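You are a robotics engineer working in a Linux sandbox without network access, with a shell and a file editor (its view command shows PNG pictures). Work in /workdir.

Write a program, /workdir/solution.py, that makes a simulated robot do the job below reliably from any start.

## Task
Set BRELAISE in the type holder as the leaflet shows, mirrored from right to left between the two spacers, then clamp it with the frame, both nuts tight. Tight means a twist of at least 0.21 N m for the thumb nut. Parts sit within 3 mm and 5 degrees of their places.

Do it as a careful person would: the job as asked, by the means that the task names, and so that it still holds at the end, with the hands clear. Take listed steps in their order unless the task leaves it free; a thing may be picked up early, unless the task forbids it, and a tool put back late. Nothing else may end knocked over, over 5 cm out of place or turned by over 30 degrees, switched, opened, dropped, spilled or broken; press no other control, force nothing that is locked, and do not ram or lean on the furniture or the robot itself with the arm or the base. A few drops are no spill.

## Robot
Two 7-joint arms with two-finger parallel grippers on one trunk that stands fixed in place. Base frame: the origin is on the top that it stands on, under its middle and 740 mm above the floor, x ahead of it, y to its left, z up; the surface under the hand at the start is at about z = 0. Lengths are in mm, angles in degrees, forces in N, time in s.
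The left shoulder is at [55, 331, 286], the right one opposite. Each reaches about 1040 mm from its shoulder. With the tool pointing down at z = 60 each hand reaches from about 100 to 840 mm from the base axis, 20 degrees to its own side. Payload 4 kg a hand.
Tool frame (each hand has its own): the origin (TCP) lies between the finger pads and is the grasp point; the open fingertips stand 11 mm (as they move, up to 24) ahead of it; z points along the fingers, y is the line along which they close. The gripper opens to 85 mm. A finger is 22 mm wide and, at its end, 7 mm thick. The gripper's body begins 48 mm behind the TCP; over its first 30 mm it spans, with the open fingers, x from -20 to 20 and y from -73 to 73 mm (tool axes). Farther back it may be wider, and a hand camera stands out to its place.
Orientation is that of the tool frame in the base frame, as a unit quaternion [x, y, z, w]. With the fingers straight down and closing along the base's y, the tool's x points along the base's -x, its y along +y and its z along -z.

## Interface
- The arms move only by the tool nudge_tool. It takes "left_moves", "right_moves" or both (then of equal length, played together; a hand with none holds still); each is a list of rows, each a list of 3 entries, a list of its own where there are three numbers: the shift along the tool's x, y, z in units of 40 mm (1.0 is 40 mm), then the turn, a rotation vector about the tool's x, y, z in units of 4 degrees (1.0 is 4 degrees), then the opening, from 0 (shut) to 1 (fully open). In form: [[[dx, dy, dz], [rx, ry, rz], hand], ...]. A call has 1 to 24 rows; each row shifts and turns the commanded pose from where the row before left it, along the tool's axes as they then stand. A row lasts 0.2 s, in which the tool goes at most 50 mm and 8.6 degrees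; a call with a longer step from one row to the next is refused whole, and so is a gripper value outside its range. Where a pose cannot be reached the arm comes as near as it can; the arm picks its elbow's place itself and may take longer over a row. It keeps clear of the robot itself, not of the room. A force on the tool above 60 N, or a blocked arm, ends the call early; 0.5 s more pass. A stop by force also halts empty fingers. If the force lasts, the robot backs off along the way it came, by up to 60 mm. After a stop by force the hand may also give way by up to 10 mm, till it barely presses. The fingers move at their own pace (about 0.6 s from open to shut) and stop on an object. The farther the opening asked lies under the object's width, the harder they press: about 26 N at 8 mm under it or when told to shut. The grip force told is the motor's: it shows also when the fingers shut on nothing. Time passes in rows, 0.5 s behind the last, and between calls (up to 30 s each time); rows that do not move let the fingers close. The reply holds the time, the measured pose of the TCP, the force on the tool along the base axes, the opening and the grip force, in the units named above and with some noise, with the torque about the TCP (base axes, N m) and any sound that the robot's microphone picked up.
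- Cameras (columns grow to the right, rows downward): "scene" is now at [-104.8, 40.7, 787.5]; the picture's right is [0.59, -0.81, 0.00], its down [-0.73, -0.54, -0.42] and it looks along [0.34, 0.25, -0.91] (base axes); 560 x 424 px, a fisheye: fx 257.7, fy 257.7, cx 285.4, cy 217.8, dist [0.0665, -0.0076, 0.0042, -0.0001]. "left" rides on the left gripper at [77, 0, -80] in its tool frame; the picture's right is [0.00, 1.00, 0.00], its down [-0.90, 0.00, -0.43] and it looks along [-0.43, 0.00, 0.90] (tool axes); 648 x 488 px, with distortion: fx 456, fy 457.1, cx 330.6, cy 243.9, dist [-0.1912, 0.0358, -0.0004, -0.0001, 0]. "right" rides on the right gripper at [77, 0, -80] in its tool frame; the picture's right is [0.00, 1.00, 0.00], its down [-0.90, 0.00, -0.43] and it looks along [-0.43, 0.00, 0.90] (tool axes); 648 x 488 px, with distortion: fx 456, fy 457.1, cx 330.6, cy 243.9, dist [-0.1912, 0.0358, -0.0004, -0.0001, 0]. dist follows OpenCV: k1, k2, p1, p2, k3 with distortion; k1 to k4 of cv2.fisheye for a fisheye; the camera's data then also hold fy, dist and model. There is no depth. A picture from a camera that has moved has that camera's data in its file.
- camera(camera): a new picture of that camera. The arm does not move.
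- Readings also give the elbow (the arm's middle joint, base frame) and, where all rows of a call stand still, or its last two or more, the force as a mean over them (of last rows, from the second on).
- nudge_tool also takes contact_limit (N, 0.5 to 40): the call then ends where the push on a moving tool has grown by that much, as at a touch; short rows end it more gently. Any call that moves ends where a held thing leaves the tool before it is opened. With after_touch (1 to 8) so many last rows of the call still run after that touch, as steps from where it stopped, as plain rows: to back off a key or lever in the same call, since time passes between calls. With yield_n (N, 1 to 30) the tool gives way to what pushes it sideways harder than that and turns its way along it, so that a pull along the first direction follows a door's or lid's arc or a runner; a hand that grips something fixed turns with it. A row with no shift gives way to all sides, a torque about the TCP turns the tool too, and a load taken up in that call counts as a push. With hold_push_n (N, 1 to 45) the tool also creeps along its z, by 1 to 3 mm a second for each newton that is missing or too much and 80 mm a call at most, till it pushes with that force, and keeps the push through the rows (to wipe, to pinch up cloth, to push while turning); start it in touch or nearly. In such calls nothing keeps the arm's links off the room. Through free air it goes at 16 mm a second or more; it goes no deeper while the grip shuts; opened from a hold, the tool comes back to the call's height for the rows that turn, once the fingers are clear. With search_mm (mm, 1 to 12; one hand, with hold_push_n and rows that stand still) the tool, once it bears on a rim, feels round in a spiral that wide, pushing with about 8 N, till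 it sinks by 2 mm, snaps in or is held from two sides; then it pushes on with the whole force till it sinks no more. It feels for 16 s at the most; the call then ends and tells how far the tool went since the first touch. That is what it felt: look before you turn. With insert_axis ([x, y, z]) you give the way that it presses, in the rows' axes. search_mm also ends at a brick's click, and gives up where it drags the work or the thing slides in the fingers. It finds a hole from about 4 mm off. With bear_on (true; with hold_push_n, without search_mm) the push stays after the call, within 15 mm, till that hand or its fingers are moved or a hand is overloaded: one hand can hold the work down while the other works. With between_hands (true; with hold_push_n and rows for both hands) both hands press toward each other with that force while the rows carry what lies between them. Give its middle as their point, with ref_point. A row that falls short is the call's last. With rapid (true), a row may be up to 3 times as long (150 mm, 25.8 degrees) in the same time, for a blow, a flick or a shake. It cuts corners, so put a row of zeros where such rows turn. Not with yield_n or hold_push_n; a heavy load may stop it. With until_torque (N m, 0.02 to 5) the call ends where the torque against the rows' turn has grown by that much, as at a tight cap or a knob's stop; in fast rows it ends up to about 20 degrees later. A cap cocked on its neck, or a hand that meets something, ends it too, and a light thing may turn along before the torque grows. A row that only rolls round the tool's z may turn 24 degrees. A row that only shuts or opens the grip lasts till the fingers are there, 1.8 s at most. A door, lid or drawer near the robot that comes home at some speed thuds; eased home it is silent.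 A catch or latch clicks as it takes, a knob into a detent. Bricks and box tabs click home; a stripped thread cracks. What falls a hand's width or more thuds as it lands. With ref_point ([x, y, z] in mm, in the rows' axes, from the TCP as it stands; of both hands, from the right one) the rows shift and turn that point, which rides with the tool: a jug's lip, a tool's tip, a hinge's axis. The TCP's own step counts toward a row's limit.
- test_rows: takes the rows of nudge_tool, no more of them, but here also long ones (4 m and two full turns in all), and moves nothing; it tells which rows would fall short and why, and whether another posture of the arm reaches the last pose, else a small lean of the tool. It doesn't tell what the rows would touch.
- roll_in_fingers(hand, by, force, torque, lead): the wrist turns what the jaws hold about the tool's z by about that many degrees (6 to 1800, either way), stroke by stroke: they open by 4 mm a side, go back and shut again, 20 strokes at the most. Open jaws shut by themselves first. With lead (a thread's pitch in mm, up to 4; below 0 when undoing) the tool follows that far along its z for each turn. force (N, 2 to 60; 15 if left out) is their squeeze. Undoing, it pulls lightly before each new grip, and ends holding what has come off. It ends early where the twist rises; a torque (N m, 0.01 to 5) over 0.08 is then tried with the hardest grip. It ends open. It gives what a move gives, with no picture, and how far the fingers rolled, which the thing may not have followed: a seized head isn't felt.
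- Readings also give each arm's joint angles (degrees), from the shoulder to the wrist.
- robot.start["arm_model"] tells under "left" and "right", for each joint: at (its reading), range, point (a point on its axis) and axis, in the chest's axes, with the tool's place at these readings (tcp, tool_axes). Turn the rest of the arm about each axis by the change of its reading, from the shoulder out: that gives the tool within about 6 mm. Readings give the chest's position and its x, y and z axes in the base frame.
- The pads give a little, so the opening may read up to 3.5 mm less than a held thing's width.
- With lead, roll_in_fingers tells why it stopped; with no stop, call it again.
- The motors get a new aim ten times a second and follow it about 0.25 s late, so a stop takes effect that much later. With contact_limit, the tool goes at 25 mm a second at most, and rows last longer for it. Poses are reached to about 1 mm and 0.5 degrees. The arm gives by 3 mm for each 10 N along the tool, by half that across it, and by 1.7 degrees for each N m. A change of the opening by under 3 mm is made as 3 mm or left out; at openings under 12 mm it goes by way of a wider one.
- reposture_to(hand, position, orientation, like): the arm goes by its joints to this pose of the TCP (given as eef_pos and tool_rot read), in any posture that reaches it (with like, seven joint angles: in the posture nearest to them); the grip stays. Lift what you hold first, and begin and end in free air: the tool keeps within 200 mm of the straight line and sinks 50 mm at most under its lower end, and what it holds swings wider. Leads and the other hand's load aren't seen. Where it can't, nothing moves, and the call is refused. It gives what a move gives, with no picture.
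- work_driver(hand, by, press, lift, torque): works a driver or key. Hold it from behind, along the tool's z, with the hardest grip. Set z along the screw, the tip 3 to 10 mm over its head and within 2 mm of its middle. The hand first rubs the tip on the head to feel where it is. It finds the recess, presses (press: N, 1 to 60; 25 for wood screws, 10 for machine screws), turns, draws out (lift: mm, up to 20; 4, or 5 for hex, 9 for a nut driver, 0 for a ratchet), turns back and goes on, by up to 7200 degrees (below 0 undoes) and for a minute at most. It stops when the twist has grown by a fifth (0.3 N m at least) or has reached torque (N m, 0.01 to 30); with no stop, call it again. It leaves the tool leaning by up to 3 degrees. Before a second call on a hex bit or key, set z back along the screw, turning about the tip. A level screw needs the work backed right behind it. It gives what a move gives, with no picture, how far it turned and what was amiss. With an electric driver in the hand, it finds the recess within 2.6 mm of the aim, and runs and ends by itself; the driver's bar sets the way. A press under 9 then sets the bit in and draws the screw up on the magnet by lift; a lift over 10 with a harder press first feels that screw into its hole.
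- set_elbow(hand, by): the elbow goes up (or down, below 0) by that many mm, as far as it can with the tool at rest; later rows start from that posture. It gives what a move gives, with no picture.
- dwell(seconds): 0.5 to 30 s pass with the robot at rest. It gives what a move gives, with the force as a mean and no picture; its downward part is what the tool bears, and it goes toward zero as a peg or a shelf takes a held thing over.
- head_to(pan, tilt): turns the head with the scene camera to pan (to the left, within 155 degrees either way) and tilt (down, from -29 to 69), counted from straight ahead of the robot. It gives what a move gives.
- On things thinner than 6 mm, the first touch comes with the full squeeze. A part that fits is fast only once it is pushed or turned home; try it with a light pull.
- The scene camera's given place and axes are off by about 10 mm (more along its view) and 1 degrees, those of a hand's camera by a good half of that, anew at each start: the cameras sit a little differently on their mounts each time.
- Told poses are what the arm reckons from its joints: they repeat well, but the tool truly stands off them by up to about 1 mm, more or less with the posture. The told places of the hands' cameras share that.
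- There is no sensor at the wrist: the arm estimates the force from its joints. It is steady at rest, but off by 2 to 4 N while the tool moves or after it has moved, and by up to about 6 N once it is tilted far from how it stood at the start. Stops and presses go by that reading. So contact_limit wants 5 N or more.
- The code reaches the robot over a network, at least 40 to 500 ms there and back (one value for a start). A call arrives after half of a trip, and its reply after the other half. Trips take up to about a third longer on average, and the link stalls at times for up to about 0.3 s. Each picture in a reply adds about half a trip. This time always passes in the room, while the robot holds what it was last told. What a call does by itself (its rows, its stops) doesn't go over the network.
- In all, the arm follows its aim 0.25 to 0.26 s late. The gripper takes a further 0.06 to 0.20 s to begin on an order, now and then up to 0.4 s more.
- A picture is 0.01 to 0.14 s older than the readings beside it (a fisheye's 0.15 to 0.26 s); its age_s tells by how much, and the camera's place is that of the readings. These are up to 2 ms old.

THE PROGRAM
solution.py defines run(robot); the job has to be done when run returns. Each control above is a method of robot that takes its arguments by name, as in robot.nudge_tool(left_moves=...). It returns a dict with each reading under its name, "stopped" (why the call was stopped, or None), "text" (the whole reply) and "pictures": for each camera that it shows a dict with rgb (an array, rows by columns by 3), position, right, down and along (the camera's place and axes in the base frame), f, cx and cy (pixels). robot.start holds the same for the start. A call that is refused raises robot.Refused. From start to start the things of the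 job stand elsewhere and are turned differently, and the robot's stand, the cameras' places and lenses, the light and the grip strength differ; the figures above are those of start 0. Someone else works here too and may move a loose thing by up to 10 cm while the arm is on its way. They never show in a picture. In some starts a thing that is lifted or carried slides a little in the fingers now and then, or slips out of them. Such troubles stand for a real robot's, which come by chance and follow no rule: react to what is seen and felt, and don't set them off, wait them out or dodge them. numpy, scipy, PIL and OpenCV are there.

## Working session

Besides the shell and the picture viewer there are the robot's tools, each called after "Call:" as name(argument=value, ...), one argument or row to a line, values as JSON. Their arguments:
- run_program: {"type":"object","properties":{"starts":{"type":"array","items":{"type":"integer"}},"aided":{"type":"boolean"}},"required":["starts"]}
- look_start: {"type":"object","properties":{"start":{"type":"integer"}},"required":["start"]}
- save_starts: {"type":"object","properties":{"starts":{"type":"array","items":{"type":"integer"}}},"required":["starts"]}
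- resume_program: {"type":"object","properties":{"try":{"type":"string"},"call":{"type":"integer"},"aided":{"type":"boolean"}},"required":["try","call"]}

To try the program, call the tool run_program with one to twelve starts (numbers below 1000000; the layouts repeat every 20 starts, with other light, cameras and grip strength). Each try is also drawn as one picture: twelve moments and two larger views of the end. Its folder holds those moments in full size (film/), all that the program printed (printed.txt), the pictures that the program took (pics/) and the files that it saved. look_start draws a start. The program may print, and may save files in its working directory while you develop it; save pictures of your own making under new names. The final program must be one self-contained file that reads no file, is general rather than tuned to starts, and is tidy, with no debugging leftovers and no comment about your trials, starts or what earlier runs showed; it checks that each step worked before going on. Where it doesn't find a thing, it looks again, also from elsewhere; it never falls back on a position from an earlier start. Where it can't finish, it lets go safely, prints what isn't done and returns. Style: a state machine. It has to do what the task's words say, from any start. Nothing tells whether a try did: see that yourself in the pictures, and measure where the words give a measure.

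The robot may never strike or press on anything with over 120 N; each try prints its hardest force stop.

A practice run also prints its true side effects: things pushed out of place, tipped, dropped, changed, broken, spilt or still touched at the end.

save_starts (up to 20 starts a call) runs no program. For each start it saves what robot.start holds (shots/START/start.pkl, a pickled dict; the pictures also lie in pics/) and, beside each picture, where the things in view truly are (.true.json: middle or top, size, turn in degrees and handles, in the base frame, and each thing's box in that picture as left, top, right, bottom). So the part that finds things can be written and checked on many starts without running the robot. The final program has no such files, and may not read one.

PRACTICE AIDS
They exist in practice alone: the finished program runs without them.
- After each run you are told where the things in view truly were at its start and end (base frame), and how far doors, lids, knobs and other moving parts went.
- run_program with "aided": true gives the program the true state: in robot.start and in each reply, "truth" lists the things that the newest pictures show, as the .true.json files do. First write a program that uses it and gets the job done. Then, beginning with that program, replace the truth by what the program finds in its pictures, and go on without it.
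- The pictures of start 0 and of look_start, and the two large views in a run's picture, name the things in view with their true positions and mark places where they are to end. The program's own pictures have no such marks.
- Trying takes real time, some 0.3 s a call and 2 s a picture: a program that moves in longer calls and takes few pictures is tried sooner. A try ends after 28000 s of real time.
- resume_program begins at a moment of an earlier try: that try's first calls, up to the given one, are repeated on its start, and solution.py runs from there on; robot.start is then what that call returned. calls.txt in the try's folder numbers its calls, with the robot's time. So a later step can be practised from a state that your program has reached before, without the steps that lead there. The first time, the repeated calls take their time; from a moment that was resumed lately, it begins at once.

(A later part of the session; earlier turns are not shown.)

```bash
cd /workdir; cat dev/p0_head.py dev/p1_geom.py dev/p2_arm.py
```

```text
"""Set BRELAISE in the foil type holder, clamp it with the frame and tighten both thumb nuts."""

from dataclasses import dataclass
from enum import Enum, auto
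from functools import lru_cache
from itertools import product

import cv2
import numpy as np
from numpy.linalg import inv, norm
from scipy.spatial.distance import cdist
from scipy.spatial.transform import Rotation

# ---------------------------------------------------------------------------------------------
# Poses (4 x 4 matrices, mm and degrees)
# ---------------------------------------------------------------------------------------------

X, Y, Z = 0, 1, 2


def turn(axis, degrees):
    """Pose, or array of poses, turned about one axis."""
    angle = np.radians(np.asarray(degrees, float))
    out = np.zeros(angle.shape + (4, 4))
    i, j = (axis + 1) % 3, (axis + 2) % 3
    out[..., axis, axis] = out[..., 3, 3] = 1
    out[..., i, i] = out[..., j, j] = np.cos(angle)
    out[..., j, i] = np.sin(angle)
    out[..., i, j] = -np.sin(angle)
    return out


def shift(x=0.0, y=0.0, z=0.0):
    out = np.eye(4)
    out[:3, 3] = x, y, z
    return out


def pose(rotation, position):
    out = shift(*position)
    out[:3, :3] = rotation
    return out


def flat(x, y, z, yaw):
    return shift(x, y, z) @ turn(Z, yaw)


def twist(step):
    """Pose from a shift and a rotation vector, six numbers in all."""
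    return pose(cv2.Rodrigues(np.radians(step[3:6]))[0], step[:3])


def untwist(matrix):
    return np.r_[matrix[:3, 3], Rotation.from_matrix(matrix[:3, :3]).as_rotvec(degrees=True)]


def apply(matrix, points):
    return np.asarray(points, float) @ np.swapaxes(matrix[..., :3, :3], -1, -2) + matrix[..., None, :3, 3]


def yaw_of(matrix):
    return np.degrees(np.arctan2(matrix[1, 0], matrix[0, 0]))


def wrap(degrees, period=360):
    return (degrees + period / 2) % period - period / 2


def gap(a, b):
    """Distance and angle between two poses."""
    step = untwist(inv(a) @ b)
    return norm(step[:3]), norm(step[3:])


def apart(a, b):
    """Distance between two poses as seen from above."""
    return norm(a[:2, 3] - b[:2, 3])


def between(a, b, count):
    """Evenly spaced poses on the straight way from a (left out) to b."""
    step = untwist(inv(a) @ b)
    return [a @ twist(step * k / count) for k in range(1, count + 1)]


def to_segment(points, a, b):
    along = np.clip(((points - a) * (b - a)).sum(-1) / np.maximum(((b - a) ** 2).sum(-1), 1e-9), 0, 1)
    return norm(points - a - along[..., None] * (b - a), axis=-1)


DOWN = turn(Y, 180)


class Boxes:
    """Oriented boxes, each given as the pose of its middle and its size."""

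    def __init__(self, boxes):
        self.inverse = inv(np.array([middle for middle, _ in boxes]))
        self.middle = np.array([middle[:3, 3] for middle, _ in boxes])
        self.half = np.array([size for _, size in boxes], float) / 2

    def distance(self, points, within=80.0):
        """Distance of each point from the nearest box, told up to `within`."""
        out = np.full(len(points), within)
        near = cdist(self.middle, points) < (norm(self.half, axis=1) + within)[:, None]
        box, point = np.nonzero(near)
        local = np.einsum("nij,nj->ni", self.inverse[box, :3, :3], points[point]) + self.inverse[box, :3, 3]
        beyond = np.abs(local) - self.half[box]
        np.minimum.at(out, point, norm(np.maximum(beyond, 0), axis=1) + np.minimum(beyond.max(1), 0))
        return out


# ---------------------------------------------------------------------------------------------
# The arms: shape, reach and motion
# ---------------------------------------------------------------------------------------------

FULL_OPENING = 85.0
JOINT_LIMITS = np.array([160, 120, 175, 141.5, 150, 112, 158])
STRAIGHTEST_ELBOW = 24
BODY_MARGIN = 12.5
MAST = [((0, 0, 0), (0, 0, 12), 45), ((-25, 0, 85), (35, 0, 85), 28), ((0, 0, 100), (-160, 0, 750), 28)]


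class Trouble(Exception):
    """A step did not work out as planned."""


def fingertip(opening):
    """How far the fingertips stand ahead of the TCP; the fingers swing on a four-bar linkage."""
    return np.sqrt(57.15 ** 2 - (opening / 2 - 6) ** 2) - 32.45


def hand_spheres(opening, camera):
    """The hand as spheres (x, y, z, radius, margin) in the tool frame."""
    tip, half = fingertip(opening), opening / 2
    finger = [(x, half + 3.2, tip - back, 3.3, 0) for x in (-7.7, -2.6, 2.6, 7.7) for back in (8, 14, 22, 33)]
    finger += [(x, half + 3.2, tip - 3.3, 3.3, 0) for x in (-6.4, 0, 6.4)]
    finger += [(x, half + 8.5, tip - back, 5.5, 0) for x in (-2.5, 2.5) for back in (11, 19, 28)]
    finger += [(x, half + 7, tip - 44, 9, 1) for x in (-11, 11)]
    finger += [(x, half + 23, tip - 48, 10, 1) for x in (-5, 5)]
    finger += [(0, 50 + 0.15 * opening, back, 13, 1) for back in (-48, -68, -88)] + [(0, 20, -62, 22, 1)]
    finger = np.array(finger)
    body = [(0, 0, -105, 40, 0), (0, 0, -140, 41, 0), (-35, 0, -87, 17, 0), (*(camera + [4, 0, -9]), 22, 1)]
    body += [(54, y, -148, 19, 1) for y in (-30, 0, 30)]
    return np.vstack([finger, finger * [1, -1, 1, 1, 1], body])


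class Arm:
    """One arm. Plans keep the elbow straight above the line from shoulder to wrist."""

    def __init__(self, link, name):
        self.link, self.name = link, name
        start = link.reading
        model = start["arm_model"][name]
        point = np.array(model["point"] + [model["tcp"]]) + start["chest position"]
        axis = np.array(model["axis"])
        self.shoulder = np.array([*point[0, :2], point[1, 2]])
        links = [(point[end] - point[end - 2]) @ axis[end - 1] for end in (3, 5, 7)]
        self.upper, self.fore, self.hand = np.abs(links)
        self.sign = np.ones(7)
        self.sign[::2] = np.sign([axis[0, 2], *links])
        self.side = np.sign(self.shoulder[1])
        self.aim = self.pose()
        self.opening = FULL_OPENING
        self.camera = HandCamera(start["pictures"][name], self.aim)
        self.load = None
        self.other = None

    def read(self, what):
        return np.array(self.link.reading[f"{self.name}_{what}"], float)

    def pose(self):
        return pose(Rotation.from_quat(self.read("tool_rot")).as_matrix(), self.read("eef_pos"))

    def angles(self):
        return self.read("joint angles") * self.sign

    def width(self):
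        return float(self.read("gripper_width"))

    def forward(self, angles):
        """Elbow, wrist and tool pose at these joint angles."""
        a = np.moveaxis(angles, -1, 0)
        elbow = shift(*self.shoulder) @ turn(Z, a[0]) @ turn(Y, a[1]) @ shift(z=self.upper)
        wrist = elbow @ turn(Z, a[2]) @ turn(Y, a[3]) @ shift(z=self.fore)
        tool = wrist @ turn(Z, a[4]) @ turn(Y, a[5]) @ turn(Z, a[6] + 180) @ shift(z=self.hand)
        return elbow[..., :3, 3], wrist[..., :3, 3], tool

    def inverse(self, tools, like=None):
        """Joint angles for tool poses, and whether they lie well within the joints' ranges."""
        tools = np.asarray(tools)
        reach = tools[..., :3, 3] - self.hand * tools[..., :3, 2] - self.shoulder
        bend = np.arccos(np.clip(((reach ** 2).sum(-1) - self.upper ** 2 - self.fore ** 2)
                                 / (2 * self.upper * self.fore), -1, 1))
        lean = (np.arctan2(norm(reach[..., :2], axis=-1), reach[..., 2])
                - np.arctan2(self.fore * np.sin(bend), self.upper + self.fore * np.cos(bend)))
        a1, a2, a4 = np.degrees([np.arctan2(reach[..., 1], reach[..., 0]), lean, bend])
        rest = turn(Y, -a2 - a4) @ turn(Z, -a1) @ tools @ turn(Z, 180)
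        a5, a6, a7 = np.degrees([np.arctan2(rest[..., 1, 2], rest[..., 0, 2]),
                                 np.arccos(np.clip(rest[..., 2, 2], -1, 1)),
                                 np.arctan2(rest[..., 2, 1], -rest[..., 2, 0])])
        plain = np.stack([a1, a2, 0 * a1, a4, a5, a6, a7], -1)
        flipped = np.stack([a1, a2, 0 * a1, a4, wrap(a5 + 180), -a6, wrap(a7 + 180)], -1)
        if like is None:
            flip = np.abs(a5) > 90
        else:
            flip = np.abs(flipped - like).sum(-1) < np.abs(plain - like).sum(-1)
        angles = np.where(flip[..., None], flipped, plain)
        fits = (np.abs(angles) <= JOINT_LIMITS).all(-1) & (a4 > STRAIGHTEST_ELBOW)
        return angles, fits & (norm(reach[..., :2], axis=-1) > 110)

    def reaches(self, stroke):
        """Whether the arm can follow strokes (..., poses, 4, 4) in one posture; also the first angles."""
        first, _ = self.inverse(stroke[..., 0, :, :])
        angles, fits = self.inverse(stroke, first[..., None, :])
        smooth = np.abs(angles - first[..., None, :]).max((-1, -2)) < 50
        return fits.all(-1) & smooth & (np.abs(angles[..., 5]).min(-1) > 10), first

    def capsules(self):
        """The arm as it now stands, as capsules (from, to, radius)."""
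        elbow, wrist, tool = self.forward(self.angles())
        across = apply(tool, [(0, -45, -50), (0, 45, -50), (-20, 0, -110), (60, 0, -110), (0, 0, -60)])
        return [(self.shoulder, elbow, 52), (elbow, wrist, 48), (wrist, across[4], 46),
                (across[0], across[1], 32), (across[2], across[3], 50), (across[4], tool[:3, 3], 45)]

    def body(self):
        columns = [(arm.shoulder * [1, 1, 0], arm.shoulder, 46) for arm in (self, self.other)]
        return columns + [(np.array(a, float), np.array(b, float), radius) for a, b, radius in MAST]

    def room(self, angles, boxes, opening, load=None, other=True):
        """The least room that arm, hand and load have from the things and the robot itself."""
        elbow, wrist, tool = self.forward(np.atleast_2d(angles))
        spheres = hand_spheres(opening, self.camera.mount[:3, 3])
        count = len(spheres)
        if load is not None:
            spheres = np.vstack([spheres, load])
        hand = apply(tool, spheres[:, :3])
        links = [apply(tool, [(0, 0, -self.hand * k) for k in (0.6, 0.73, 0.86, 1)])]
        links += [(wrist + (elbow - wrist) * k)[:, None] for k in np.linspace(0.15, 1, 7)]
        points = np.concatenate([hand] + links, 1)
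        radius = np.r_[spheres[:, 3], [44] * 3, [47] * 8]
        margin = np.r_[spheres[:, 4], [10] * 11]
        free = np.minimum(boxes.distance(points.reshape(-1, 3)).reshape(points.shape[:2]), points[..., 2])
        least = (free - radius - margin).min()
        for a, b, size in self.body() + (self.other.capsules() if other else []):
            least = min(least, (to_segment(points, a, b) - radius).min() - size - BODY_MARGIN)
        own = to_segment(hand[:, :count], self.shoulder, elbow[:, None]) - radius[:count]
        return min(least, own.min() - 48 - BODY_MARGIN)

    def rows(self, poses):
        rows, last = [], self.aim
        for tool in poses:
            step = untwist(inv(last) @ tool)
            rows.append([(step[:3] / 40).tolist(), (step[3:] / 4).tolist(), self.opening / FULL_OPENING])
            last = tool
        return rows

    def follow(self, poses, **options):
        """Go through these poses, one a row. Returns why the arm stopped early, or None."""
        for first in range(0, len(poses), 24):
            part = poses[first:first + 24]
            reply = self.link.call("nudge_tool", **{f"{self.name}_moves": self.rows(part)}, **options)
            why = reply["stopped"] or ("out of reach" if "out of reach" in reply["text"] else None)
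            self.aim = self.pose() if why else part[-1]
            if why:
                return why
        return None

    def line(self, tool, step=25.0, rest=0, **options):
        """Go straight to a pose, at most `step` mm a row, and stand still for `rest` rows."""
        distance, angle = gap(self.aim, tool)
        count = max(1, int(np.ceil(max(distance / step, angle / 8))))
        return self.follow(between(self.aim, tool, count) + [tool] * rest, **options)

    def grip(self, opening, rest=1):
        self.opening = float(np.clip(opening, 0, FULL_OPENING))
        return self.follow([self.aim] * rest)

    def path(self, corners):
        """Joint angles along a way by the joints, eased at both ends, a row's worth apart."""
        legs = []
        for a, b in zip(corners, corners[1:]):
            fine = a + (b - a) * np.linspace(0, 1, 25)[:, None]
            tools = self.forward(fine)[2]
            distance, angle = np.max([gap(p, q) for p, q in zip(tools, tools[1:])], 0) * 24
            count = int(np.ceil(max(distance / 46, angle / 8, np.abs(b - a).max() / 10, 1)))
            speed = np.r_[0.5, np.ones(count), 0.4, 0.15]
            legs.append(a + (b - a) * (np.cumsum(speed) / speed.sum())[:, None])
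        return legs

    def route(self, goal, boxes):
        """Corners, in joint angles, of a clear way from here to the goal."""
        here = self.inverse(self.aim, self.angles())[0]
        ends = self.forward(np.array([here, goal]))[2]
        opening = max(self.opening, self.width())
        slack = min(0.0, self.room(np.array([here, goal]), boxes, opening, self.load))

        def clear(a, b):
            span = max(np.abs(b - a)[:4].max() / 1.5, np.abs(b - a)[4:].max() / 4)
            fine = a + (b - a) * np.linspace(0, 1, int(span) + 3)[:, None]
            return self.room(fine, boxes, opening, self.load) >= slack - 0.5

        if clear(here, goal):
            return [here, goal]
        for rise in (35, 80, 150, 240):
            (up, over), fits = self.inverse(shift(z=rise) @ ends, np.array([here, goal]))
            for corners in ([here, (up + over) / 2, goal], [here, up, goal], [here, over, goal],
                            [here, up, over, goal]):
                if fits.all() and all(clear(a, b) for a, b in zip(corners, corners[1:])):
                    return corners
        chance = np.random.default_rng(0)
        for spread in np.linspace(0.3, 1.5, 150):
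            by = here + (goal - here) * chance.random(7) + spread * chance.normal(0, [25, 15, 0, 20, 20, 20, 50])
            by[1] -= 10 * spread
            if (np.abs(by) < JOINT_LIMITS).all() and clear(here, by) and clear(by, goal):
                return [here, by, goal]
        raise Trouble(f"no clear way for the {self.name} hand")

    def reposture(self, angles):
        tool = self.forward(angles)[2]
        try:
            reply = self.link.call("reposture_to", hand=self.name, position=tool[:3, 3].tolist(),
                                   orientation=Rotation.from_matrix(tool[:3, :3]).as_quat().tolist(),
                                   like=(angles * self.sign).tolist())
        except self.link.robot.Refused:
            return "out of reach"
        self.aim = self.pose() if reply["stopped"] else tool
        return reply["stopped"]

    def travel(self, tool, boxes):
        """Go to a pose on a clear way, and end in the planned posture."""
        goal, _ = self.inverse(tool)
        corners = self.route(goal, boxes)
        if np.abs(self.angles() - corners[0]).max() > 30:
            self.reposture(corners[0])
        why, legs = None, self.path(corners)
        way = np.vstack(legs)
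        if np.abs(way[:, 5]).min() > 14 and np.abs(way[:, 6]).max() < 165:
            why = self.follow(list(self.forward(way)[2]) + [tool])
        else:
            for leg in legs:
                parts = int(np.ceil(np.abs(leg[-1] - leg[0])[:6].max() / 60)) or 1
                for part in np.array_split(leg, parts):
                    why = why or self.reposture(part[-1])
        if why in (None, "out of reach") and (why or np.abs(self.angles() - goal).max() > 22):
            why = self.reposture(goal) and why
        if why:
            raise Trouble(f"the {self.name} hand was stopped on its way: {why}")


class Link:
    """The calls to the robot, with the newest readings."""

    def __init__(self, robot):
        self.robot, self.reading = robot, robot.start

    def call(self, control, **arguments):
        reply = getattr(self.robot, control)(**arguments)
        if "clock" in reply:
            self.reading = reply
        return reply

    def picture(self, camera):
        return self.call("camera", camera=camera)["pictures"][camera]
```

```bash
cd /workdir; cat dev/p3_cam.py dev/dbg.py dev/exp6.py; cat dev/off.py
```

```text
# ---------------------------------------------------------------------------------------------
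# Cameras and the fitting of shapes to edges
# ---------------------------------------------------------------------------------------------

def told_pose(picture):
    left, _, right = np.linalg.svd(np.stack([picture["right"], picture["down"], picture["along"]], 1))
    return pose(left @ right, picture["position"])


class View:
    """A picture with the camera's pose; `tool` is the pose of the hand that took it."""

    def __init__(self, picture, camera, tool=None):
        self.rgb = np.ascontiguousarray(picture["rgb"])
        self.camera, self.tool = camera, tool
        self.focal = np.array([picture["f"], picture.get("fy", picture["f"])], float)
        self.centre = np.array([picture["cx"], picture["cy"]], float)
        self.fisheye = picture.get("model") == "fisheye"
        self.bend = np.r_[picture.get("dist", []), np.zeros(5)][:5]
        self.tone = cv2.GaussianBlur(255 * (self.rgb.astype(np.float32) / 255) ** 0.7, (0, 0), 0.6)
        self.hidden = np.zeros(self.rgb.shape[:2], np.uint8)

    def project(self, points):
        """Pixels of points; those behind or far beside the camera land outside the picture."""
        local = (np.asarray(points, float) - self.camera[:3, 3]) @ self.camera[:3, :3]
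        side = np.maximum(norm(local[..., :2], axis=-1), 1e-6)
        angle = np.arctan2(side, local[..., 2])
        k = self.bend
        if self.fisheye:
            square = angle ** 2
            scale = angle * (1 + square * (k[0] + square * (k[1] + square * (k[2] + square * k[3])))) / side
            plane = local[..., :2] * scale[..., None]
        else:
            x, y = np.moveaxis(local[..., :2] * (np.tan(np.minimum(angle, 1.0)) / side)[..., None], -1, 0)
            square = x * x + y * y
            scale = 1 + square * (k[0] + square * (k[1] + square * k[4]))
            plane = np.stack([x * scale + 2 * k[2] * x * y + k[3] * (square + 2 * x * x),
                              y * scale + 2 * k[3] * x * y + k[2] * (square + 2 * y * y)], -1)
        return plane * self.focal + self.centre

    def rays(self, pixels):
        """Directions in the base frame that pixels of a hand's camera look along."""
        matrix = np.array([[self.focal[0], 0, self.centre[0]], [0, self.focal[1], self.centre[1]], [0, 0, 1]])
        plane = cv2.undistortPointsIter(np.asarray(pixels, float).reshape(-1, 1, 2), matrix, self.bend,
                                        None, None, (cv2.TERM_CRITERIA_COUNT, 20, 0))[:, 0]
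        return np.c_[plane, np.ones(len(plane))] @ self.camera[:3, :3].T

    def ground(self, pixels, height):
        """Where the rays of pixels meet a level plane."""
        rays = self.rays(pixels)
        return self.camera[:3, 3] + rays * ((height - self.camera[2, 3]) / np.minimum(rays[:, 2], -1e-3))[:, None]

    def shows(self, pixels):
        """Whether pixels lie in the picture and aren't hidden by the robot."""
        column, row = np.moveaxis(np.rint(pixels).astype(int), -1, 0)
        rows, columns = self.hidden.shape
        inside = (column >= 3) & (column < columns - 3) & (row >= 3) & (row < rows - 3)
        return inside & (self.hidden[np.clip(row, 0, rows - 1), np.clip(column, 0, columns - 1)] == 0)

    def hide(self, corners, grow=3):
        """Mark the outline of a convex body as hidden."""
        hull = cv2.convexHull(np.rint(self.project(corners)).astype(np.int32))
        cv2.fillConvexPoly(self.hidden, hull, 1)
        cv2.polylines(self.hidden, [hull], True, 1, 2 * grow + 1)

    def hide_capsules(self, capsules):
        ball = np.array([p for p in product((-1, 0, 1), repeat=3) if any(p)], float)
        ball /= norm(ball, axis=1)[:, None]
        for a, b, radius in capsules:
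            stops = np.linspace(a, b, int(norm(b - a) / 60) + 2)
            for pair in zip(stops, stops[1:]):
                if (np.array(pair) - self.camera[:3, 3]).dot(self.camera[:3, 2]).min() > radius:
                    self.hide(np.vstack([end + 1.05 * radius * ball for end in pair]))


def sample(image, pixels):
    """Values of an image at pixels (..., 2), interpolated."""
    rows, columns = image.shape[:2]
    x = np.clip(pixels[..., 0], 0, columns - 1.001)
    y = np.clip(pixels[..., 1], 0, rows - 1.001)
    i, j = y.astype(int), x.astype(int)
    u, v = (x - j).astype(np.float32), (y - i).astype(np.float32)
    if image.ndim == 3:
        u, v = u[..., None], v[..., None]
    return (image[i, j] * (1 - u) + image[i, j + 1] * u) * (1 - v) + (image[i + 1, j] * (1 - u) + image[i + 1, j + 1] * u) * v


def edge(a, b, spacing, trim=1.0):
    """Points along a straight edge, each with the edge's direction: rows of six numbers."""
    a, b = np.array(a, float), np.array(b, float)
    length = norm(b - a)
    direction = (b - a) / length
    at = np.linspace(trim, length - trim, max(2, int(length / spacing)))[:, None]
    return np.c_[a + at * direction, np.tile(direction, (len(at), 1))]


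def outline(length, width, z, spacing, trim=1.5):
    corners = [(x * length / 2, y * width / 2, z) for x, y in ((-1, -1), (1, -1), (1, 1), (-1, 1))]
    return np.vstack([edge(corners[k - 1], corners[k], spacing, trim) for k in range(4)])


def ring(x, z, radius, count):
    angle = np.arange(count) * 2 * np.pi / count
    cos, sin = np.cos(angle), np.sin(angle)
    return np.c_[x + radius * cos, radius * sin, z + 0 * cos, -sin, cos, 0 * cos]


def placed(matrix, edges):
    return np.c_[apply(matrix, edges[:, :3]), edges[:, 3:6] @ matrix[:3, :3].T]


def find_edges(view, edges, reach):
    """For each edge point, the sharpest step in the picture within `reach` pixels across it."""
    pixels = view.project(edges[:, :3])
    along = view.project(edges[:, :3] + 0.1 * edges[:, 3:6]) - pixels
    along /= np.maximum(norm(along, axis=1), 1e-9)[:, None]
    across = along[:, ::-1] * [1, -1]
    offsets = np.arange(-reach - 1, reach + 1.01, 0.5)
    line = pixels[:, None] + across[:, None] * offsets[:, None]
    profile = sum(sample(view.tone, line + k * along[:, None]) for k in (-1.2, 0, 1.2)) / 3
    step = np.sqrt(((profile[:, 3:] - profile[:, :-3]) ** 2).mean(-1))
    offsets = offsets[3:] - 0.75
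    best = (step * (1 - 0.4 * (offsets / reach) ** 2)).argmax(1)
    inner = np.clip(best, 1, len(offsets) - 2)
    before, peak, after = (step[np.arange(len(step)), inner + k] for k in (-1, 0, 1))
    offset = offsets[inner] + 0.25 * np.clip((before - after) / np.minimum(before - 2 * peak + after, -1e-6), -2, 2)
    return pixels + across * offset[:, None], across, np.where(best == inner, peak, 0)


@dataclass
class Fit:
    values: np.ndarray
    matched: float      # share of the edge points in view that lie on an edge of the picture
    shown: int          # number of edge points in view
    spread: np.ndarray  # standard deviation of the values


def fit_edges(model, prior, reaches, least_step=4.0, start=None):
    """Fit values so that the edges of model(values), a list of (view, edges), meet those pictured.

    The values are expected near zero, with the standard deviations in `prior`.
    """
    prior = np.asarray(prior, float)
    values = np.zeros(len(prior)) if start is None else np.array(start, float)

    def pixels(at):
        return np.vstack([view.project(edges[:, :3]) for view, edges in model(at)])

    for reach in reaches:
        found = [(*find_edges(view, edges, reach), view.shows(view.project(edges[:, :3])))
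                 for view, edges in model(values)]
        target, across, step, shown = (np.concatenate(column) for column in zip(*found))
        trust = shown * (step > least_step) * np.minimum(step / (3 * least_step), 1)
        here = pixels(values)
        slope = np.stack([((pixels(values + 0.01 * unit) - here) * across).sum(1) / 0.01
                          for unit in np.eye(len(values))], 1)
        miss, change = ((here - target) * across).sum(1), np.zeros(len(values))
        for scale in (reach, reach / 2, reach / 4, reach / 4):
            weight = trust / (1 + ((miss + slope @ change) / scale) ** 2) / 0.5 ** 2
            normal = slope.T @ (slope * weight[:, None]) + np.diag(prior ** -2)
            change = -np.linalg.solve(normal, slope.T @ (weight * miss) + values / prior ** 2)
        values = values + change
    on_edge = (trust > 0) & (np.abs(miss + slope @ change) < 0.8)
    return Fit(values, on_edge.sum() / max(shown.sum(), 1), int(shown.sum()), np.sqrt(np.diag(inv(normal))))


def pad_edges(opening):
    """The edges of both finger pads that the hand's camera sees, in the tool frame."""
    pad = np.vstack([edge((-11, 0, -34), (-11, 0, -5), 1.2), edge((-6, 0, 0), (6, 0, 0), 0.9, 0.3),
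                     edge((11, 1.43, -35), (11, 1.43, -5), 1.2), edge((10.05, 0, -2.1), (10.05, 6, -2.1), 0.8, 0.7),
                     edge((11, 1.4, -37.5), (11, 6.4, -37.5), 1.0)])
    pad += [0, opening / 2, fingertip(opening), 0, 0, 0]
    return np.vstack([pad, pad * [1, -1, 1, 1, -1, 1]])


class HandCamera:
    """A hand's camera, whose true place on its mount is found from pictures of the fingers."""

    def __init__(self, picture, tool):
        told = inv(tool) @ told_pose(picture)
        tilt = np.degrees(np.arctan2(-told[0, 2], told[2, 2]))
        self.told = shift(*told[:3, 3]) @ turn(Y, -tilt) @ turn(Z, 90)
        self.mount = self.told
        self.calibrated = False

    def view(self, picture, tool, opening):
        """The picture's own axes are finer than the tool's reading, so they give the hand's turn."""
        tool = pose((told_pose(picture) @ inv(self.told))[:3, :3], tool[:3, 3])
        view = View(picture, tool @ self.mount, tool)
        half, tip = opening / 2, fingertip(opening)
        for side in (-1, 1):
            for x, y, z in ((11, (0, 6.5), (0, -38)), (7.5, (6, 14), (-5, -45)), (20, (-2, 38), (-35, -55))):
                corners = [(a, side * (half + b), tip + c) for a, b, c in product((-x, x), y, z)]
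                view.hide(apply(tool, corners), 3 if self.calibrated else 30)
        return view

    def calibrate(self, shots):
        """Fit the mount to (picture, opening) pairs taken over bare table. Returns the share matched."""
        views = [View(picture, self.told) for picture, _ in shots]
        dark = [cv2.GaussianBlur(view.tone.mean(2), (0, 0), 2) for view in views]
        best, most = None, -np.inf
        for step in product(np.arange(-15, 15.1, 1.5), np.arange(-12, 12.1, 1.0), np.arange(-18, 18.1, 3)):
            contrast = 0
            for view, image, (_, opening) in zip(views, dark, shots):
                view.camera = shift(*step) @ self.told
                probes = finger_probes(round(opening))
                inside, outside = sample(image, view.project(probes))
                contrast += np.log((outside + 5) / (inside + 5)).mean()
            if contrast > most:
                best, most = step, contrast
        start = shift(*best) @ self.told

        def model(values):
            for view in views:
                view.camera = start @ twist(values)
            return [(view, pad_edges(opening + extra)) for view, (_, opening), extra in zip(views, shots, values[6:])]

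        fit = fit_edges(model, [10] * 3 + [2] * 3 + [0.15] * len(shots), (9, 6, 4, 2.5, 1.5, 1.5), 8)
        if fit.matched > 0.8:
            self.mount, self.calibrated = start @ twist(fit.values), True
        return fit.matched


@lru_cache(None)
def finger_probes(opening):
    """Points just inside and just outside the outline of the pads' dark faces."""
    inside = [(-9, 0, z) for z in (-8, -16, -24)] + [(x, 0, -2) for x in (-4, 0, 4, 7)]
    outside = [(-11, -1.5, z) for z in (-8, -16, -24)] + [(x, -1, 1) for x in (-4, 0, 4)] + [(11, 1, 2)]
    probes = np.array([inside, outside]) + [0, opening / 2, fingertip(opening)]
    return np.concatenate([probes, probes * [1, -1, 1]], 1)


import pickle as _pk, time as _tm
_LOG=open('log.txt','w'); _T0=_tm.time()
np.set_printoptions(suppress=True,linewidth=200,precision=2)
def P(*a): print('%4d'%(_tm.time()-_T0),*a,file=_LOG,flush=True)
_call=Link.call
_N=[0]
def _dcall(self,control,**k):
    _N[0]+=1
    try: r=_call(self,control,**k)
    except Exception as e:
        P('#%d'%_N[0],control,'REFUSED',e); raise
    if control=='camera':
        p=dict(r['pictures'][k['camera']]); p['truth']=r.get('truth'); p['reading']={a:b for a,b in self.reading.items() if a not in ('pictures','text','truth','arm_model')}
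        p['rgb']=cv2.imencode('.png',np.ascontiguousarray(p['rgb']))[1]
        p['extra']=_EXTRA()
        _pk.dump(p,open('p%04d_%s.pkl'%(_N[0],k['camera']),'wb')); P('#%d'%_N[0],'camera',k['camera'])
    elif 'clock' in r:
        h=k.get('hand') or ('left' if 'left_moves' in k else 'right')
        ex=[l for l in r['text'].split('\n') if not l.startswith(('left_','right_','chest','head','clock','right joints','left joints'))]
        P('#%d'%_N[0],'t%.0f'%r['clock'],control.split('_')[0],h[0],len(k.get(h+'_moves',[])),{a:b for a,b in k.items() if a not in ('hand','position','orientation','like',h+'_moves')} or '',r[h+'_eef_pos'],'F',r[h+'_ft_force'],'w',r[h+'_gripper_width'],'J',[int(v) for v in r[h+'_joint angles']],('STOP '+str(r['stopped'])) if r['stopped'] else '',ex or '')
    return r
Link.call=_dcall
def _EXTRA(): return None
def run(robot):
    link=Link(robot); A={h:Arm(link,h) for h in ('left','right')}; A['left'].other=A['right']; A['right'].other=A['left']
    global _EXTRA
    _EXTRA=lambda:{h:(a.camera.told,a.camera.mount,a.camera.calibrated) for h,a in A.items()}
    boxes=Boxes([(flat(560,0,0,0),(400,1600,560))])
    def park(a,boxes):
        a.travel(shift(*(a.shoulder*[1,1,0]))@turn(Z,a.side*80)@shift(380,0,300)@turn(Z,180)@DOWN,boxes)
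    for a in A.values():
        a.line(shift(z=350-a.aim[2,3])@a.aim); park(a,boxes)
    link.call('head_to',pan=0,tilt=62); link.call('dwell',seconds=0.5)
    r=link.call('camera',camera='scene'); tr={t['name']:t for t in robot.start['truth']+r['truth']}
    P(list(tr))
    hy=tr['type holder']['centre'][1]
    bl=[(flat(250,0,0,0),(400,1600,100))]
    if 'foil type leaflet' in tr:
        t=tr['foil type leaflet']; bl.append((flat(*t['centre'][:2],0,t['yaw'])@shift(0,-96,0)@turn(X,-35)@shift(0,100,160),(460,240,360)))
    else: bl.append((flat(520,hy-330,0,0),(260,520,560)))
    boxes=Boxes(bl)
    def look(a,pt,dist,yaws=range(0,360,20),tilts=(0,)):
        C=[]
        for yaw,tl,az in product(yaws,tilts,range(0,360,45)):
            if tl==0 and az: continue
            R=turn(Z,az)@turn(Y,tl)@turn(Z,yaw-az)@DOWN; cam=R@a.camera.mount
            d=cam[:3,:3]@[0,-0.12,1]; T=shift(*(np.array(pt)-d*dist-cam[:3,3]))@R
            q,ok=a.inverse(T)
            if ok: C.append((abs(q-a.angles()).max()+3*tl-200*(-d[2]),len(C),T,q))
        for _,_,T,q in sorted(C):
            c=(T@a.camera.mount)[:3,3]; ray=np.linspace(c,pt,30)
            if min((to_segment(ray,p,q_)-r).min() for p,q_,r in a.body())<15: continue
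            if a.room(q,boxes,a.opening)>0:
                a.travel(T,boxes); link.picture(a.name); return True
        P('no view',pt)
    ty=np.median([t['centre'][1] for t in r['truth']+robot.start['truth'] if 'letter' in t['name']])
    for h in ('left','right'):
        a=A[h]
        T=flat(430 if hy<200 else 330,max(hy+100,-20) if h=="right" else max(hy+100,50),110,90)@DOWN
        if not a.inverse(T)[1]: T=T@turn(Z,180)
        T=flat(*T[:3,3],-90)@DOWN
        if not a.inverse(T)[1]: T=flat(*T[:3,3],-150)@DOWN
        a.travel(T,boxes); shots=[]
        for w in (85,38):
            a.grip(w,4); shots.append((link.picture(h),a.width()))
        P('calib',h,a.camera.calibrate(shots),untwist(inv(a.camera.told)@a.camera.mount))
        a.grip(85)
        if h=='left':
            for pt,d in [((260,ty,15),330),((120,ty+60,15),300),((140,ty-100,15),300)]: look(a,pt,d,tilts=(0,20,35))
            if ty>300: look(a,(10,420,15),280,tilts=(0,20,35))
            look(a,(240,hy,20),330,tilts=(0,20,35))
        else:
            look(a,(220,hy,20),300,tilts=(0,20,35))
            look(a,(240,hy-290,20),330,tilts=(0,20,35))
        park(a,boxes)
import numpy as np, cv2, pickle, glob
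from scipy.spatial.transform import Rotation as Rot
def load(pat): return [pickle.load(open(f,'rb')) for f in sorted(glob.glob(pat))]
def KD(p): return np.array([[p['f'],0,p['cx']],[0,p['fy'],p['cy']],[0,0,1.]]), np.array(p['dist'],float)
def campose(p):
    R=np.stack([p['right'],p['down'],p['along']],1); u,_,v=np.linalg.svd(R); return u@v, np.array(p['position'],float)
def distort(p,xy):
    k1,k2,p1,p2,k3=p['dist']; x,y=xy[...,0],xy[...,1]; r2=x*x+y*y; s=1+k1*r2+k2*r2*r2+k3*r2**3
    return np.stack([p['f']*(x*s+2*p1*x*y+p2*(r2+2*x*x))+p['cx'], p['fy']*(y*s+p1*(r2+2*y*y)+2*p2*x*y)+p['cy']],-1)
def undist(p,uv):
    K,D=KD(p); return cv2.undistortPointsIter(np.asarray(uv,float).reshape(-1,1,2),K,D,None,None,(3,40,1e-9)).reshape(-1,2)
def fix(p,x):
    R,t=campose(p); return R@Rot.from_rotvec(x[:3]).as_matrix(), t+R@x[3:6]
def proj(p,R,t,P):
    q=(np.asarray(P,float)-t)@R; return distort(p,q[...,:2]/q[...,2:])
def gray(p):
    return cv2.GaussianBlur(np.sqrt(p['rgb'].astype(np.float32).mean(2)/255)*255,(0,0),0.6)
def samp(g,uv):
    from scipy.ndimage import map_coordinates
    return map_coordinates(g,[uv[...,1],uv[...,0]],order=1,mode='nearest')
def seg(a,b,n,trim=0.08):
    a,b=np.array(a,float),np.array(b,float); t=np.linspace(trim,1-trim,n)[:,None]
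    return a+(b-a)*t, np.tile((b-a)/np.linalg.norm(b-a),(n,1))
def find_edges(g,uv,nrm,rng,pol=None):
    s=np.arange(-rng-1,rng+1.01,0.25); tan=nrm[:,::-1]*[1,-1]
    prof=sum(samp(g,uv[:,None]+nrm[:,None]*s[None,:,None]+tan[:,None]*k) for k in (-1,0,1))/3
    d=(prof[:,6:]-prof[:,:-6])/1.5; s=s[3:-3]
    d=np.abs(d) if pol is None else np.where(pol[:,None]==0,np.abs(d),d*pol[:,None])
    i=np.clip(d.argmax(1),2,len(s)-3); r=np.arange(len(d)); a,b,c=d[r,i-2],d[r,i],d[r,i+2]
    return s[i]+0.5*np.clip((a-c)/(2*(a-2*b+c)-1e-9),-1,1), b
def ortho(p,R,t,c,z,size,res,yaw=0):
    u=(np.arange(int(size[0]/res))-(size[0]/res-1)/2)*res; v=(np.arange(int(size[1]/res))-(size[1]/res-1)/2)*res
    U,V=np.meshgrid(u,v); a=np.radians(yaw)
    Pw=np.stack([c[0]+U*np.cos(a)+V*np.sin(a),c[1]+U*np.sin(a)-V*np.cos(a),np.full(U.shape,float(z))],-1)
    m=proj(p,R,t,Pw).astype(np.float32); return cv2.remap(p['rgb'],m[...,0],m[...,1],cv2.INTER_CUBIC)
```

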